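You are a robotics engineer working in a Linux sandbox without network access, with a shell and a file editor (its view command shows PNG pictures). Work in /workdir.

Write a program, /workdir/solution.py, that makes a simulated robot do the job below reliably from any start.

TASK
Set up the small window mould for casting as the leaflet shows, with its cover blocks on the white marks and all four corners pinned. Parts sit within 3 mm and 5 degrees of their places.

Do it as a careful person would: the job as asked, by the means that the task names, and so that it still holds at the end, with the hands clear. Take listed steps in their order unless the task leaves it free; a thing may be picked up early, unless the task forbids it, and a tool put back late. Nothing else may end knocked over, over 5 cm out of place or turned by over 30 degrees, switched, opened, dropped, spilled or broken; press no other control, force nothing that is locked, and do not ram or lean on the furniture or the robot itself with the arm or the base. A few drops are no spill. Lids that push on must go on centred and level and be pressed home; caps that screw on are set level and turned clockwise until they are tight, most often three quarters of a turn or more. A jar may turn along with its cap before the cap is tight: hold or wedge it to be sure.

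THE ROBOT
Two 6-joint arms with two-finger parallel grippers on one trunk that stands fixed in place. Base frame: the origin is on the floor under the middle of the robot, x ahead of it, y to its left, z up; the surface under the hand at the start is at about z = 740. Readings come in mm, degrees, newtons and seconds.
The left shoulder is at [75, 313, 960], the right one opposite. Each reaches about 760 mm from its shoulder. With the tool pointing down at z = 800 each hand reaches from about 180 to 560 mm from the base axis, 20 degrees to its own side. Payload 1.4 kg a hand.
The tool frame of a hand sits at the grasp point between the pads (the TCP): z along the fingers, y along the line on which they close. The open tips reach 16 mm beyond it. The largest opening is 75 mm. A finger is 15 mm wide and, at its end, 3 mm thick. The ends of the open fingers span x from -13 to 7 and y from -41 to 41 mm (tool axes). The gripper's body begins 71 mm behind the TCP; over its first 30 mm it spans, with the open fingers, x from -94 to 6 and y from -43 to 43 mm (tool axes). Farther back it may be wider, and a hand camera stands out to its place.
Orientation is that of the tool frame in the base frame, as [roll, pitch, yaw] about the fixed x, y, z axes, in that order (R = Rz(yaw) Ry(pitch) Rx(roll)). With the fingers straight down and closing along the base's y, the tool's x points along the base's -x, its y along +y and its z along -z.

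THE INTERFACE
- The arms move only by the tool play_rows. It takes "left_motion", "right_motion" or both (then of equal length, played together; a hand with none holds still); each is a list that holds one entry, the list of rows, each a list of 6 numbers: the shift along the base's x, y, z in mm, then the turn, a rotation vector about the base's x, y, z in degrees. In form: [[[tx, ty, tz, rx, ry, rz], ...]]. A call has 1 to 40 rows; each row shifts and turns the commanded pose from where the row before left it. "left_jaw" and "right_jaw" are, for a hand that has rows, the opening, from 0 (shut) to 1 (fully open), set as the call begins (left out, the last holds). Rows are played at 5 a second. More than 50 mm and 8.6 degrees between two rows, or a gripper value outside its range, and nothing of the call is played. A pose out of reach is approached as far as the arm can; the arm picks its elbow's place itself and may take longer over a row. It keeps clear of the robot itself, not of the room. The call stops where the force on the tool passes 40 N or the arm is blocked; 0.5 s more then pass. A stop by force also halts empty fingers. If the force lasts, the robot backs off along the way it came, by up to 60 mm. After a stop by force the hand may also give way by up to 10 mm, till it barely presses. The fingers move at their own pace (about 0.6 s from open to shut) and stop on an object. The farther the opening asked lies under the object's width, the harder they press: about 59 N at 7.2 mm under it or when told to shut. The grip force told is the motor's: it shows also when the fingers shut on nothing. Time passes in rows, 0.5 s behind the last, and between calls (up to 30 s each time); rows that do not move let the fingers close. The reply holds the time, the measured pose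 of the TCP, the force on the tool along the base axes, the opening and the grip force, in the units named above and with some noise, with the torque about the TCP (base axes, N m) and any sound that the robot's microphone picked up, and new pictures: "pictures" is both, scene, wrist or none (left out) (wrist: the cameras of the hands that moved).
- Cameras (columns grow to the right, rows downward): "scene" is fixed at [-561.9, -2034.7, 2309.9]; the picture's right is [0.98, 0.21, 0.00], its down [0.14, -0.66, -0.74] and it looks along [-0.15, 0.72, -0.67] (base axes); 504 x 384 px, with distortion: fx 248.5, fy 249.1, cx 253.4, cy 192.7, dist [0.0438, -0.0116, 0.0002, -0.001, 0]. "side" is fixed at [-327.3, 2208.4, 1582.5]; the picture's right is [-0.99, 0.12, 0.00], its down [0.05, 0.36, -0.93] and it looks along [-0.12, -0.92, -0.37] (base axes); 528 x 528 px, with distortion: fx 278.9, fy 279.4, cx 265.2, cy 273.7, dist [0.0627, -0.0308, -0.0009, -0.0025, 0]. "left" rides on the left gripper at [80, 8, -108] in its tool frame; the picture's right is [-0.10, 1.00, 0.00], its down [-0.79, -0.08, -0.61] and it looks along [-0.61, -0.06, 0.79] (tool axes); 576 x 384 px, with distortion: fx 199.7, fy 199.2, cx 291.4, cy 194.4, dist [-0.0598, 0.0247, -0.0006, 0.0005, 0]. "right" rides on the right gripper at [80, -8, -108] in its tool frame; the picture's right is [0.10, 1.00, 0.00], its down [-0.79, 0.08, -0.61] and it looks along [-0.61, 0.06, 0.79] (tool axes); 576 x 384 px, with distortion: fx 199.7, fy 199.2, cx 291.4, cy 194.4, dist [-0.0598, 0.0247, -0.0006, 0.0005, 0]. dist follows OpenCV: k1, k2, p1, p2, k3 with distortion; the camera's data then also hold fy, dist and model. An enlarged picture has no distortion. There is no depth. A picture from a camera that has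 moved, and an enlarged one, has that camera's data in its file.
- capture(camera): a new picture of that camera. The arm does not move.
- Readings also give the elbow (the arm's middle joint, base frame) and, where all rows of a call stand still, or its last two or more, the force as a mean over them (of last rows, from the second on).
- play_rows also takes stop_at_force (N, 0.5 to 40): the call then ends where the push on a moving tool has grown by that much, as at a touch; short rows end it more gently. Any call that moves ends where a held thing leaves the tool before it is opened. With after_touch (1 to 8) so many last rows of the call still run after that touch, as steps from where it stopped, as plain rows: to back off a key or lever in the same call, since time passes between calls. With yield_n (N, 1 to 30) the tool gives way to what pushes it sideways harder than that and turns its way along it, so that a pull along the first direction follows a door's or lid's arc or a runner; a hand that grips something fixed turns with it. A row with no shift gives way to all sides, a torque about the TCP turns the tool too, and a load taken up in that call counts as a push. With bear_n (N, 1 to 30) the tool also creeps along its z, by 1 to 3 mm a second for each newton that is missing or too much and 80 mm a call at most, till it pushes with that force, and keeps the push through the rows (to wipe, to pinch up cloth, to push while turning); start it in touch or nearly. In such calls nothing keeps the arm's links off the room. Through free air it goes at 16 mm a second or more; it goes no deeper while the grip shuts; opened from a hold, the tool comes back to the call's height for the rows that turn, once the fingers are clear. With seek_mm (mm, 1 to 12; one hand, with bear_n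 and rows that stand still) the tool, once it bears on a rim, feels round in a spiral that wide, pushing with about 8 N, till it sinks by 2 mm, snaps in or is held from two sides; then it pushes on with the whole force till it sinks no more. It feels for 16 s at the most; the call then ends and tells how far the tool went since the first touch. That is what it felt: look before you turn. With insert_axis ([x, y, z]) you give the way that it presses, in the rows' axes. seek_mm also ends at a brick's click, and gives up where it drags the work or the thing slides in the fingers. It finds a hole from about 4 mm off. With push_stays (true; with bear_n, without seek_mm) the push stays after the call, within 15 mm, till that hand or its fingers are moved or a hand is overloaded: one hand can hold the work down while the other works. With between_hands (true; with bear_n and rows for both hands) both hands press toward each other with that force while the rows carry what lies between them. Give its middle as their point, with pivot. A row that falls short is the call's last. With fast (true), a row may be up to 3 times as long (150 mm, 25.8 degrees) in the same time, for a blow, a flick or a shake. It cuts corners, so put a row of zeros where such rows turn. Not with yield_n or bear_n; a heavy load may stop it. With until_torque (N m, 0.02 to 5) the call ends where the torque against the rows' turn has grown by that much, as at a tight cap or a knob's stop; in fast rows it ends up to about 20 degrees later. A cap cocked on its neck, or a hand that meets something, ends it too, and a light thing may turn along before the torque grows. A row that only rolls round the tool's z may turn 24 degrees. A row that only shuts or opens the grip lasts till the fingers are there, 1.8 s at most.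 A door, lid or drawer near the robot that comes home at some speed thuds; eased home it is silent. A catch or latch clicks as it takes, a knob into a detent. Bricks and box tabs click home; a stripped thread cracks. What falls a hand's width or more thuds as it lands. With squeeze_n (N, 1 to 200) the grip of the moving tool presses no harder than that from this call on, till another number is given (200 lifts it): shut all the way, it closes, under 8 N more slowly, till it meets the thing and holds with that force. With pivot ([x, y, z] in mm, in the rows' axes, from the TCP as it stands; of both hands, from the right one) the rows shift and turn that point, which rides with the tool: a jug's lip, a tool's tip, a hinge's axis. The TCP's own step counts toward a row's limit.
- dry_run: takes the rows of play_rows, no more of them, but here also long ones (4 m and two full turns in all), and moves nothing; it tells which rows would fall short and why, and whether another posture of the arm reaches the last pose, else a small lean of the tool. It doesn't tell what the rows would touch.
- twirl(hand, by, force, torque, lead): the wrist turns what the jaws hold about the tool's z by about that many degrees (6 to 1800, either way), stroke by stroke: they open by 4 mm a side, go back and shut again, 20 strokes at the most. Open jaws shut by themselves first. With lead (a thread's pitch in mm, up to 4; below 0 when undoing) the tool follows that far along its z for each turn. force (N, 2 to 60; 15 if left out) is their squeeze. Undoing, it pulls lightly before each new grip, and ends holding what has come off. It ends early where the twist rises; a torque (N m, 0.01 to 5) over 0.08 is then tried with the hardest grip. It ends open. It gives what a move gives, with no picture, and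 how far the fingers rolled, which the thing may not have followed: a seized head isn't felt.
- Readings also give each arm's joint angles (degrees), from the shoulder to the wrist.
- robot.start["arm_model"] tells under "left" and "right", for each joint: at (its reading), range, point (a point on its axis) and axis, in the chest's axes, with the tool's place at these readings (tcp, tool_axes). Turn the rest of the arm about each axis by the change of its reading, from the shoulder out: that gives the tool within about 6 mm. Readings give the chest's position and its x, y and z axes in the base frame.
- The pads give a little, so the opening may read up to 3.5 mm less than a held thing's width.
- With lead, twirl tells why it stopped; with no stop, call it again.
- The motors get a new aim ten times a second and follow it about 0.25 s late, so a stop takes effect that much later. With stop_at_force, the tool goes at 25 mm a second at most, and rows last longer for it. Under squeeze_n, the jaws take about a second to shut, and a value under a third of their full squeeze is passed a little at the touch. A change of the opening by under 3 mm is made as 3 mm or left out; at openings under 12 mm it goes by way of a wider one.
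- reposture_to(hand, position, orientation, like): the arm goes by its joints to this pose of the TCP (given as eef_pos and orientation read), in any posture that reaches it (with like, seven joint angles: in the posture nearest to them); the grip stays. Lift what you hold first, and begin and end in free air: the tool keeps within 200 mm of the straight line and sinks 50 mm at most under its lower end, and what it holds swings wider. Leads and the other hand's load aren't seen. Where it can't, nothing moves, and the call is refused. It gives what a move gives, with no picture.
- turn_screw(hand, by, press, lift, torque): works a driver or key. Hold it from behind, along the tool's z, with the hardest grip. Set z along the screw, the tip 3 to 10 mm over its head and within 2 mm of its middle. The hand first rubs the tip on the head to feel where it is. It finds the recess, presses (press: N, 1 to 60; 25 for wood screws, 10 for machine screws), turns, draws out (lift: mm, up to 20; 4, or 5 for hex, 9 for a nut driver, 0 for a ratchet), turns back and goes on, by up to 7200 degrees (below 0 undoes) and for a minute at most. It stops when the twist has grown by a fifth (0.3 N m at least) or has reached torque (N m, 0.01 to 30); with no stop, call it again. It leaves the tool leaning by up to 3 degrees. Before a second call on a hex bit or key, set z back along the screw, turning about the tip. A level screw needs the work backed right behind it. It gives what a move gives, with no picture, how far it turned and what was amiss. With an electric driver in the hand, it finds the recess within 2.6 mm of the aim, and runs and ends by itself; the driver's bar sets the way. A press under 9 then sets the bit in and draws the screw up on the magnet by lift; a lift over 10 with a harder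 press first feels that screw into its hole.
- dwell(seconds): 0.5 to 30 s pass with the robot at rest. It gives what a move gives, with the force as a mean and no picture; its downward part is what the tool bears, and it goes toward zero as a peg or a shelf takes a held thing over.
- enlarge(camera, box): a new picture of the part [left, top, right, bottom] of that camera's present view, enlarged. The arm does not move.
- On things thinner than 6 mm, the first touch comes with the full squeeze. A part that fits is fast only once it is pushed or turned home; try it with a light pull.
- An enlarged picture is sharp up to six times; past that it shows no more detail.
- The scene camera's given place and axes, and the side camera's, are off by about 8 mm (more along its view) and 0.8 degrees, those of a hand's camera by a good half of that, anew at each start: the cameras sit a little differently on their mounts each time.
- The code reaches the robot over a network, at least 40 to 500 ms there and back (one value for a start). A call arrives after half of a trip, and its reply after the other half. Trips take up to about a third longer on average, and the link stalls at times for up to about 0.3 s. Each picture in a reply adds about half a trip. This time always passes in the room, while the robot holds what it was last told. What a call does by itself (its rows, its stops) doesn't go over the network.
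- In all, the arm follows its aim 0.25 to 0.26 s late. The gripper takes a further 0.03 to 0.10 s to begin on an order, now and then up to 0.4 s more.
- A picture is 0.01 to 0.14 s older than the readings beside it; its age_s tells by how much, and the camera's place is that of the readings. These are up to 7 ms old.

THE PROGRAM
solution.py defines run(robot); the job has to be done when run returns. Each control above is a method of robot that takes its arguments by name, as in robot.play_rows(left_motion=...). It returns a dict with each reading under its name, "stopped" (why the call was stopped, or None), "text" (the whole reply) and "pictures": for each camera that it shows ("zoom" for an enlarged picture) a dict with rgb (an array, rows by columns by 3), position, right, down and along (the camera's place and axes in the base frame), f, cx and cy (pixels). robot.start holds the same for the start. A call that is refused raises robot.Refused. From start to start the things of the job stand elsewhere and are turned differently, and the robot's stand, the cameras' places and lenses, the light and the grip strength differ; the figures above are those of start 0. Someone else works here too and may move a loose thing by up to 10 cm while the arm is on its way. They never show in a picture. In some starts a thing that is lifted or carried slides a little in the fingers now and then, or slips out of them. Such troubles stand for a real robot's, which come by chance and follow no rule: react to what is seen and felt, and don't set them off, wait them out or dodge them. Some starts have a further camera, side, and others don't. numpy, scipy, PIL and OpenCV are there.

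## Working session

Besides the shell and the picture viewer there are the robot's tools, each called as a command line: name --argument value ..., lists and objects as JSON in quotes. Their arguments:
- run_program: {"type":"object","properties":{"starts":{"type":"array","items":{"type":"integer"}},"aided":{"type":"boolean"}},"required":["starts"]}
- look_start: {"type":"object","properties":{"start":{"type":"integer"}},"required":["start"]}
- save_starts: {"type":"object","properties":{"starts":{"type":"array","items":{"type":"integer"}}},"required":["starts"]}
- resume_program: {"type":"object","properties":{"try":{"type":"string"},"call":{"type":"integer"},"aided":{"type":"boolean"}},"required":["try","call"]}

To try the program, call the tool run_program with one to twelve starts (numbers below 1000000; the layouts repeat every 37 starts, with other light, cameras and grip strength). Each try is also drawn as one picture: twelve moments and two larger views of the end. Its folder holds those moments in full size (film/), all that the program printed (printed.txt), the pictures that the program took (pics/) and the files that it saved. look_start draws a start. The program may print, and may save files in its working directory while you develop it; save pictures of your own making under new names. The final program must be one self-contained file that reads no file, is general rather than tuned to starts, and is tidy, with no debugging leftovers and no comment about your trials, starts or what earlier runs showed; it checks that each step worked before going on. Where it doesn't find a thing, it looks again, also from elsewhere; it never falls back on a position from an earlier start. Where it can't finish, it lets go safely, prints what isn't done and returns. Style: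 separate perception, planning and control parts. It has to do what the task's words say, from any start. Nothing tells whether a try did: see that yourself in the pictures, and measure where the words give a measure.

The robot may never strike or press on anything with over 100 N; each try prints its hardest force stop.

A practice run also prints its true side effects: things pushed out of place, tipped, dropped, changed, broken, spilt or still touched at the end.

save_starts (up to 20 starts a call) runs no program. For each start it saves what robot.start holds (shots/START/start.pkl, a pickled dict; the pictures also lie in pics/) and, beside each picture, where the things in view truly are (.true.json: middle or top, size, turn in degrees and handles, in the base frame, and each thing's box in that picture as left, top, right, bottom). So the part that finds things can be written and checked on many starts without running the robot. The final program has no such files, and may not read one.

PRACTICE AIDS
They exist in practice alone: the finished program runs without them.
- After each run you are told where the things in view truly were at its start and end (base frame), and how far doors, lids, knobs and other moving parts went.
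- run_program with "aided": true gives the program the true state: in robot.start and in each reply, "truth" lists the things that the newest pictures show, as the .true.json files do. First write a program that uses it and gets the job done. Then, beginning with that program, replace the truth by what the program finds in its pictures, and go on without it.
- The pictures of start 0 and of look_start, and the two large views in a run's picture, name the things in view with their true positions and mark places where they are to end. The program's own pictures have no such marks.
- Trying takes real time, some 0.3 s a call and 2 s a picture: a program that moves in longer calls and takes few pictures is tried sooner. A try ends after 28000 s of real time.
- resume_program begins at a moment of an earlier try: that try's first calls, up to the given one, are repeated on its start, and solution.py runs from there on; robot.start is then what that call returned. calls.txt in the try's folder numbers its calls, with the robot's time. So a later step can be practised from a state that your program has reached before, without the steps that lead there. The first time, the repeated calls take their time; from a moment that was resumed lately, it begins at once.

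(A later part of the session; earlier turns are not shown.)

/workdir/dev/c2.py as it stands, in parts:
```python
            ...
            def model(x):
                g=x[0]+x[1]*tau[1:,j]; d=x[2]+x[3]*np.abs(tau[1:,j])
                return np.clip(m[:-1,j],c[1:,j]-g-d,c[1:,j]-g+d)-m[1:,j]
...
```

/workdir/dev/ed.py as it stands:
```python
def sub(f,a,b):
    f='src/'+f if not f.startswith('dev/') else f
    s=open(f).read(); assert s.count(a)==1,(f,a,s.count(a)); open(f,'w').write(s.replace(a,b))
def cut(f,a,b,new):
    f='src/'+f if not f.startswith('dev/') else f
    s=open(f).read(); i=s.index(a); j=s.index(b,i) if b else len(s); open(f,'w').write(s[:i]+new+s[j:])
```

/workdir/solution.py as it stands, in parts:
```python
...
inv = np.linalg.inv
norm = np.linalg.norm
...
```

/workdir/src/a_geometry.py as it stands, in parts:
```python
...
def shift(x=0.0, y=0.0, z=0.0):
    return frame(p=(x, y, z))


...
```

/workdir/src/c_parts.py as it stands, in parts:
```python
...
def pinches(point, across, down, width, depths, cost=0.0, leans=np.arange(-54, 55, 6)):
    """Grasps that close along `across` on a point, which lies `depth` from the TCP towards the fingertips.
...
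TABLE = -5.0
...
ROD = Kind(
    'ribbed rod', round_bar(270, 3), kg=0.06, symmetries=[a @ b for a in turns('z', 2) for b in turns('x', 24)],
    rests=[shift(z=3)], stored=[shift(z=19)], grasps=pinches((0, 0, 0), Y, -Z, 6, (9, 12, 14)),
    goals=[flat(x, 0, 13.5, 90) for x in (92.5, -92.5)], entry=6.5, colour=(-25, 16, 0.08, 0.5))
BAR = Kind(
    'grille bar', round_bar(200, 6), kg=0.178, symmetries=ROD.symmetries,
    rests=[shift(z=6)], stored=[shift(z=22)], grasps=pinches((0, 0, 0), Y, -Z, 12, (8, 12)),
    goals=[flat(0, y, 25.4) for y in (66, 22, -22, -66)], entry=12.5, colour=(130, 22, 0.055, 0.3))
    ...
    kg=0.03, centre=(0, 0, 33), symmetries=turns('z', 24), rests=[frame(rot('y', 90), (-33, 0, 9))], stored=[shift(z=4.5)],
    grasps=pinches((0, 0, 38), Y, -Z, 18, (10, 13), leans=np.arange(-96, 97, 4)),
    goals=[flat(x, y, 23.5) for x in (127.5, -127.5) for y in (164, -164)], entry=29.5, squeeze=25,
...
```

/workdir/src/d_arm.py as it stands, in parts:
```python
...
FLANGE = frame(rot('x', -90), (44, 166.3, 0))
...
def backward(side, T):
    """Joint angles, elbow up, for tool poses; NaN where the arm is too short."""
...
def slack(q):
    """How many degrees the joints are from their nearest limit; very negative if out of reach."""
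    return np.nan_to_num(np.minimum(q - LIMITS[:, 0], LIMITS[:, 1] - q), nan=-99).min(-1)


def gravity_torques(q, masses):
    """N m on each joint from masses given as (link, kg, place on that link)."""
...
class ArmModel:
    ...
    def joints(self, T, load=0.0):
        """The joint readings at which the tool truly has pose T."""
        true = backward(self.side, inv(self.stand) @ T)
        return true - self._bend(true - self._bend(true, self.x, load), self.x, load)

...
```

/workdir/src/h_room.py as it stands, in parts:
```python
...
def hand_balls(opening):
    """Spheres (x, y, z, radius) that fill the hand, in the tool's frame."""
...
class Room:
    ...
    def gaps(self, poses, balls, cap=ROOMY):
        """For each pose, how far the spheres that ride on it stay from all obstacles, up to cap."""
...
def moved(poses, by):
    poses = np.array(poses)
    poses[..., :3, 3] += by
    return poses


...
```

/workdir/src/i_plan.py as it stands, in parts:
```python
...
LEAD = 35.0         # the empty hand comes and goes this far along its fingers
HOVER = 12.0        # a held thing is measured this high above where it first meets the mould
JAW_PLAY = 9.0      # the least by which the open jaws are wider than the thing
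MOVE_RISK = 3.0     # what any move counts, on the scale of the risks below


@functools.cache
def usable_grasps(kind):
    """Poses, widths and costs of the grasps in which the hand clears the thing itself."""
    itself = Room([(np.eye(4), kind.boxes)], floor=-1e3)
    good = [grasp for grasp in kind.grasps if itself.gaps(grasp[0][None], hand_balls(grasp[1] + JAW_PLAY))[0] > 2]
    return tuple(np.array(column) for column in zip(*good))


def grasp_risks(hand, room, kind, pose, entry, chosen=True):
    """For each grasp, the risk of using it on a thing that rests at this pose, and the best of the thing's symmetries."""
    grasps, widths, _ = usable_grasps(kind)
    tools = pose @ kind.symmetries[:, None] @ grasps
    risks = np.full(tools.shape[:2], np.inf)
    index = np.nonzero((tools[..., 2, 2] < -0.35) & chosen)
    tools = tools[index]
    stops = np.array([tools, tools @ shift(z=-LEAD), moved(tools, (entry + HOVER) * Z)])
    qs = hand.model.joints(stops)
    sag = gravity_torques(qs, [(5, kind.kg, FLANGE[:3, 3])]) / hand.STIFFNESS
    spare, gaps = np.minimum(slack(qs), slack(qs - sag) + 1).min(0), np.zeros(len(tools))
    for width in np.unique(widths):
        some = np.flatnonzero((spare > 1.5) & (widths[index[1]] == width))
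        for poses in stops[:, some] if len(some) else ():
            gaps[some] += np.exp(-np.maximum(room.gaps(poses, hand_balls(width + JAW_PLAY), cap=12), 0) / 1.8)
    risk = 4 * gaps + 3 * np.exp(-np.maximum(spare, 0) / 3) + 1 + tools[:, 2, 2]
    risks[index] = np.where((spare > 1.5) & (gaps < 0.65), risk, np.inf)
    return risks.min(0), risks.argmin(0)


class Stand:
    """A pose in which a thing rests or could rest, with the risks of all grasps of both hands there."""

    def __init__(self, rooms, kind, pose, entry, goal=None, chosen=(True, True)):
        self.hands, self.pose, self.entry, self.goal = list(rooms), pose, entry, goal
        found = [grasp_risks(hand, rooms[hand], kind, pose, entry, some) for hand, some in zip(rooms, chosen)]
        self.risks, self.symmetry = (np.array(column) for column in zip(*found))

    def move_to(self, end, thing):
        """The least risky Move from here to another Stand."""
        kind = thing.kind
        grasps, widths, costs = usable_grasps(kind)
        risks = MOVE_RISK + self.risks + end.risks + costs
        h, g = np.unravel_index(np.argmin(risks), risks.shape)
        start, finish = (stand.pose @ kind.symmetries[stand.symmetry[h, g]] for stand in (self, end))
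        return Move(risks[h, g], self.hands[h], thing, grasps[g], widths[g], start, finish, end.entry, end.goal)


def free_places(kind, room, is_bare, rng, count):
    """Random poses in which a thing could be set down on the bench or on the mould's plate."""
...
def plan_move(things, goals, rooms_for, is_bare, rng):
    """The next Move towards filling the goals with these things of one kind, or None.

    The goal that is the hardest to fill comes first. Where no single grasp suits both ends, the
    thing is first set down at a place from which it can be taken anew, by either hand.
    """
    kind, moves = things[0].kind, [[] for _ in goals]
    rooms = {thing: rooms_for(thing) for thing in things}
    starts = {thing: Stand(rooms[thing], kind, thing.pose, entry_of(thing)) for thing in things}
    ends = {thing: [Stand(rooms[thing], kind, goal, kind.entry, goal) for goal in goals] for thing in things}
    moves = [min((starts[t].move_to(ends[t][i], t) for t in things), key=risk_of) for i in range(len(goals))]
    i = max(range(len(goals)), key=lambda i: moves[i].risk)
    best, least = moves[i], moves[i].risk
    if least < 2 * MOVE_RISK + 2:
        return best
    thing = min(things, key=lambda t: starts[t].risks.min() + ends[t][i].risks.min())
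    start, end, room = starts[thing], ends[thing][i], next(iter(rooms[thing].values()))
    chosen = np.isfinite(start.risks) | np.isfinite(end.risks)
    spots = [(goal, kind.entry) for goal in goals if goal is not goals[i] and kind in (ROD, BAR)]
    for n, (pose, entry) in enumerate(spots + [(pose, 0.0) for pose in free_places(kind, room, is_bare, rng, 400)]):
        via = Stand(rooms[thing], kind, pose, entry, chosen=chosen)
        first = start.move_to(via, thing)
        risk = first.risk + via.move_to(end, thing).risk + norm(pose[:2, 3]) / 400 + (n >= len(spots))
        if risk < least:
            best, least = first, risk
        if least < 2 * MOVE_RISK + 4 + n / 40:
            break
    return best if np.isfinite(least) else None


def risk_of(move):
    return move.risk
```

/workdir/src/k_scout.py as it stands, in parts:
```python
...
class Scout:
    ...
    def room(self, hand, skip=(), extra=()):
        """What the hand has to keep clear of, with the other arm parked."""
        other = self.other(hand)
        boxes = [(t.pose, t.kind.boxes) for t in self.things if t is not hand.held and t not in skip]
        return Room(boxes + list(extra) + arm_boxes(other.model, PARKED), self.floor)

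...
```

```bash
cd /workdir; export OMP_NUM_THREADS=1; python - <<'E'
import sys; sys.path.insert(0,'dev')
from ed import *
sub('c_parts.py','grasps=pinches((0, 0, 38), Y, -Z, 18, (10, 13), leans=np.arange(-96, 97, 4)),','grasps=pinches((0, 0, 39.5), Y, -Z, 18, (12, 14.7), leans=np.outer((1, -1), (8, 24, 36, 40, 44, 48, 52, 56, 64, 76, 90)).ravel()),')
cut('i_plan.py','def grasp_risks(','class Stand:','''def grasp_risks(hand, room, kind, pose, entry, chosen):
    """For each grasp, the risk of using it on a thing that rests at this pose, and the best of the thing's symmetries.

    Without a room, this is a quick and hopeful estimate from the arm's reach and the table alone.
    """
    grasps, widths, _ = usable_grasps(kind)
    tools = pose @ kind.symmetries[:, None] @ grasps
    lowest = (tools[..., 2, :] @ HAND_CORNERS.T).min(-1)
    index = np.nonzero((tools[..., 2, 2] < -0.35) & (lowest > TABLE) & chosen)
    tools, widths, risks = tools[index], widths[index[1]], np.full(lowest.shape, np.inf)
    spare, tight = slack(backward(hand.side, inv(hand.model.stand) @ tools) - hand.model.x[6:12]) + 1, np.zeros(len(tools))
    for poses in (tools, tools @ shift(z=-LEAD), moved(tools, (entry + HOVER) * Z)) if room else ():
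        for width in np.unique(widths):
            some = np.flatnonzero((spare > 1.5) & (tight < 0.65) & (widths == width))
            if len(some):
                qs = hand.model.joints(poses[some])
                sag = gravity_torques(qs, [(5, kind.kg, FLANGE[:3, 3])]) / hand.STIFFNESS
                spare[some] = np.minimum.reduce([spare[some], slack(qs), slack(qs - sag) + 1])
                tight[some] += np.exp(-np.maximum(room.gaps(poses[some], hand_balls(width + JAW_PLAY), cap=12), 0) / 1.8)
    risk = 4 * tight + 3 * np.exp(-np.maximum(spare, 0) / 3) + 1 + tools[:, 2, 2]
    risks[index] = np.where((spare > 1.5) & (tight < 0.65), risk, np.inf)
    return risks.min(0), risks.argmin(0)


''')
sub('i_plan.py','''on the scale of the risks below
''','''on the scale of the risks below
HAND_CORNERS = np.array([(x, y, z, 1.0) for x, wide, z in ((7, 8, 16), (-8, 8, 16), (-94, 43, -68), (108, 10, -112))
                         for y in (wide, -wide)])
''')
cut('i_plan.py','    chosen = np.isfinite(start','def risk_of','''    chosen, nowhere = np.isfinite(start.risks) | np.isfinite(end.risks), dict.fromkeys(rooms[thing])

    def by_way_of(spot, rooms):
        via = Stand(rooms, kind, *spot, chosen=chosen)
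        first = start.move_to(via, thing)
        return first.risk + via.move_to(end, thing).risk + norm(via.pose[:2, 3]) / 400 + (via.entry == 0), first

    spots = [(goal, kind.entry) for goal in goals if goal is not goals[i] and kind in (ROD, BAR)]
    spots += [(pose, 0.0) for pose in free_places(kind, room, is_bare, rng, 500)]
    hopes = [by_way_of(spot, nowhere)[0] for spot in spots]
    for n, k in enumerate(np.argsort(hopes)[:150]):
        if least <= hopes[k] + n / 8:
            break
        risk, first = by_way_of(spots[k], rooms[thing])
        if risk < least:
            best, least = first, risk
    return best if np.isfinite(least) else None


''')
E
python dev/p1.py 0 3 7 9 10 12 > /tmp/a.txt & python dev/p1.py 2 4 5 6 8 11; wait; cat /tmp/a.txt
```

```text
{'cover block': (304, 304), 'ribbed rod': (45, 57), 'grille bar': (30, 38), 'core frame': (42, 57), 'long wall': (68, 114), 'short wall': (78, 114), 'corner pin': (44, 44)}
2 base [330. 100.]
   cover: r4.4(0,0)>-9,-17 l6.5(6,6) l8.3(36,36) r6.5(6,6) r4.5(6,6) 8s
   ribbe: r6.8(62,18)
   grill: l3.9(0,0) r3.9(0,15) r3.9(0,15) r3.9(0,0)
   core: l4.3(18,18)
   long: l3.2(6,6)>165,-26 l3.5(0,0) l3.3(6,6)
   short: l3.3(6,6)>171,-18 l3.3(0,0) l3.2(0,0)
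   corne: l4.7(0,0)>234,-36 l6.4(38,52) l5.2(15,0)>212,-1 l6.3(34,56) FAIL[313,288:inf 352,273:inf goals 0.1 0.1] 15s
4 base [430. 100.]
   cover: r4.4(0,0)>-27,-13 l4.9(24,24) r4.5(6,6)>-22,-35 l4.9(24,24) r4.6(12,12)>-20,-20 l4.9(18,18) r4.7(18,18)>3,-16 l4.4(0,0) 13s
   ribbe: l5.8(45,0) r4.4(16,6)
   grill: l3.9(15,0) r4.0(6,31) r4.0(12,19) r3.9(0,15)
   core: FAIL[273,-42:inf goals 0.0] 6s
   long: l3.3(12,12) l3.3(6,6)
   short: l3.2(0,0)>-194,53 r3.2(6,6) l3.2(0,0)
   corne: l4.6(0,0)>-42,186 l6.3(34,56) l4.9(14,14)>-42,190 l6.4(34,56) FAIL[288,155:inf 288,108:inf goals 0.1 0.3] 12s
5 base [380. 100.]
   cover: r4.4(0,0)>-24,-41 l5.5(6,6) r4.8(18,18)>-7,14 l5.5(6,6) r4.9(24,24)>7,-11 l4.6(12,12) FAIL[388,-231:inf goals 0.0] 12s
   ribbe: l5.2(46,12) r4.4(0,15)
   grill: l3.9(15,0) r4.0(0,30) r3.9(6,16) r3.9(0,15)
   core: l4.8(36,36)
   long: l3.3(18,18)>172,23 l3.5(6,6) l3.3(6,6)
   short: l3.3(12,12)>173,93 l3.5(6,6) l3.2(0,0)
   corne: l4.6(0,0)>-42,186 l6.4(38,52) l6.3(34,56) l6.3(26,26)>192,30 l7.1(26,64) FAIL[246,151:inf goals 0.1] 8s
6 base [330.   0.]
   cover: r6.5(6,6) r6.5(6,6) r4.9(18,18) r8.4(36,36)
   ribbe: r4.4(15,0) r4.4(0,0)
   grill: r3.9(0,0) r3.9(0,0) r3.9(0,0) r3.9(0,0)
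   core: r4.5(24,24)
   long: l3.6(36,36)>169,-85 r3.7(0,0) l3.3(6,6)
   short: l4.1(24,24) l3.2(0,0)
   corne: l6.5(34,56) l4.9(0,0)>-13,232 l6.4(38,52) FAIL[320,228:inf 274,121:inf goals 0.1 0.1] 7s
8 base [380.   0.]
   cover: r6.0(30,30) r5.5(6,6) r5.5(6,6) r6.6(30,30)
   ribbe: r4.5(19,12) r4.4(0,15)
   grill: r3.9(6,6) r3.9(0,0) r3.9(0,0) r3.9(0,0)
   core: FAIL[260,-25:inf goals 0.0]
   long: l3.2(0,0)>15,504 l3.4(18,18) l3.3(0,0)
   short: l3.2(0,0)>76,389 l3.6(36,36) l3.2(0,0)
   corne: l6.4(34,56) l4.8(14,14)>20,186 l6.3(34,56) l5.2(15,0)>36,185 l6.3(34,56) FAIL[335,131:inf goals 0.1] 10s
11 base [380. 100.]
   cover: r4.4(0,0)>-27,-13 l5.5(6,6) r4.5(6,6)>-24,-11 r4.9(12,12) r5.7(42,42)>7,-11 l4.6(12,12) FAIL[343,-203:inf goals 0.0] 8s
   ribbe: r5.6(30,30) r4.4(15,0)
   grill: l3.9(15,0) r4.0(0,30) r3.9(6,16) r3.9(0,15)
   core: l4.8(36,36)
   long: l3.4(18,18)>-8,-224 r3.4(6,6) l3.3(6,6)
   short: l3.4(12,12)>187,13 l3.4(24,24) l3.2(0,0)
   corne: l4.9(14,14)>-42,186 l6.7(26,64) FAIL[190,179:inf 319,189:inf 252,378:inf goals 0.1 0.3 0.1] 6s
{'cover block': (304, 304), 'ribbed rod': (45, 57), 'grille bar': (30, 38), 'core frame': (42, 57), 'long wall': (68, 114), 'short wall': (78, 114), 'corner pin': (44, 44)}
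0 base [330. 150.]
   cover: r4.4(0,0)>-27,-13 FAIL[139,-537:0.0 137,-283:0.0 172,-342:0.0 -27,-13:0.0 goals 0.0 0.0 1.3 inf] 8s
   ribbe: l4.7(30,15) r4.5(6,6)
   grill: l3.9(0,0) l3.9(0,0) r3.9(0,15) r3.9(0,15)
   core: l4.6(24,24)
   long: l3.5(0,0) l3.3(6,6)
   short: l3.8(18,18) l3.2(0,0)
   corne: l8.0(50,40) l6.5(38,52) FAIL[243,127:inf 328,379:inf goals 0.1 0.1] 5s
3 base [430.   0.]
   cover: r9.0(36,36) r4.9(24,24) r4.9(24,24) r5.7(24,24)
   ribbe: r4.8(28,24) r4.4(0,15)
   grill: r3.9(15,15) r3.9(0,15) r3.9(0,0) r3.9(0,0)
   core: FAIL[261,44:inf goals 0.0]
   long: l3.8(36,36) l3.3(6,6)
   short: l3.8(42,42) l3.2(0,0)
   corne: l5.8(34,34)>-60,188 l6.3(34,56) FAIL[236,207:inf 293,260:inf 153,281:inf goals 0.1 0.1 0.1] 9s
7 base [330. 100.]
   cover: r4.4(0,0)>-9,-17 l6.5(6,6) r4.4(0,0)>-7,14 l6.5(6,6) r4.4(0,0)>7,-11 l4.4(0,0) r4.4(0,0)>3,-16 l4.4(0,0) 15s
   ribbe: l5.1(31,6) r4.4(15,0)
   grill: l3.9(0,0) r3.9(0,15) r3.9(0,15) r3.9(0,0)
   core: r4.8(36,36)>140,-279 r4.1(6,6)
   long: l3.4(12,12)>193,27 l3.5(6,6) l3.3(6,6)
   short: l5.0(24,24) l3.2(0,0)
   corne: l8.0(50,40) l6.8(50,40) l6.4(38,52) l6.4(42,48)
9 base [380.   0.]
   cover: r6.0(30,30) r5.5(6,6) r4.9(24,24)>-27,-13 r5.2(12,12) r6.3(30,30)
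   ribbe: r4.5(16,6) r4.4(0,15)
   grill: r3.9(16,6) r3.9(0,0) r3.9(0,0) r3.9(0,0)
   core: l7.2(42,42)
   long: l3.2(0,0)>-179,488 l3.3(12,12) l3.3(0,0)
   short: l3.9(36,36) l3.2(0,0)
   corne: l5.3(26,26)>-60,188 l6.3(34,56) l5.3(15,0)>72,241 l6.3(34,56) l5.8(15,0)>36,185 l6.3(34,56) FAIL[229,368:inf goals 0.1] 13s
10 base [380. 100.]
   cover: r4.4(0,0)>2,-21 l5.5(6,6) r4.4(0,0)>-29,-24 l5.5(6,6) r4.7(18,18)>9,11 l4.5(6,6) r5.1(30,30)>9,-7 l4.4(0,0) 8s
   ribbe: r5.1(30,30) r4.4(15,0)
   grill: r3.9(12,19) r3.9(15,15) r3.9(0,15) r3.9(0,0)
   core: r5.0(42,42)
   long: l3.2(0,0)>-163,513 l3.3(0,0) l3.3(6,6)
   short: l3.3(12,12)>187,13 l3.4(18,18) l3.2(0,0)
   corne: l4.9(14,14)>-42,186 l6.4(34,56) l6.3(34,56) l5.2(15,0)>192,30 l7.1(26,64) l5.2(15,0)>86,261 l6.3(34,56) 9s
12 base [330. -50.]
   cover: r6.5(6,6) r6.5(6,6) r4.5(6,6) r4.5(6,6)
   ribbe: r4.4(15,0) r4.4(0,0)
   grill: r3.9(0,0) r3.9(0,0) r3.9(6,6) r3.9(6,6)
   core: r5.1(30,30)
   long: l3.6(30,30)>171,-40 r4.1(6,6) l3.3(12,12)
   short: r3.3(6,6) l3.2(0,0)
   corne: l6.3(38,52) l5.3(26,26)>14,196 l6.8(34,56) l5.2(15,0)>-3,210 l6.3(34,56) FAIL[-150,500:inf goals 0.1] 9s
```

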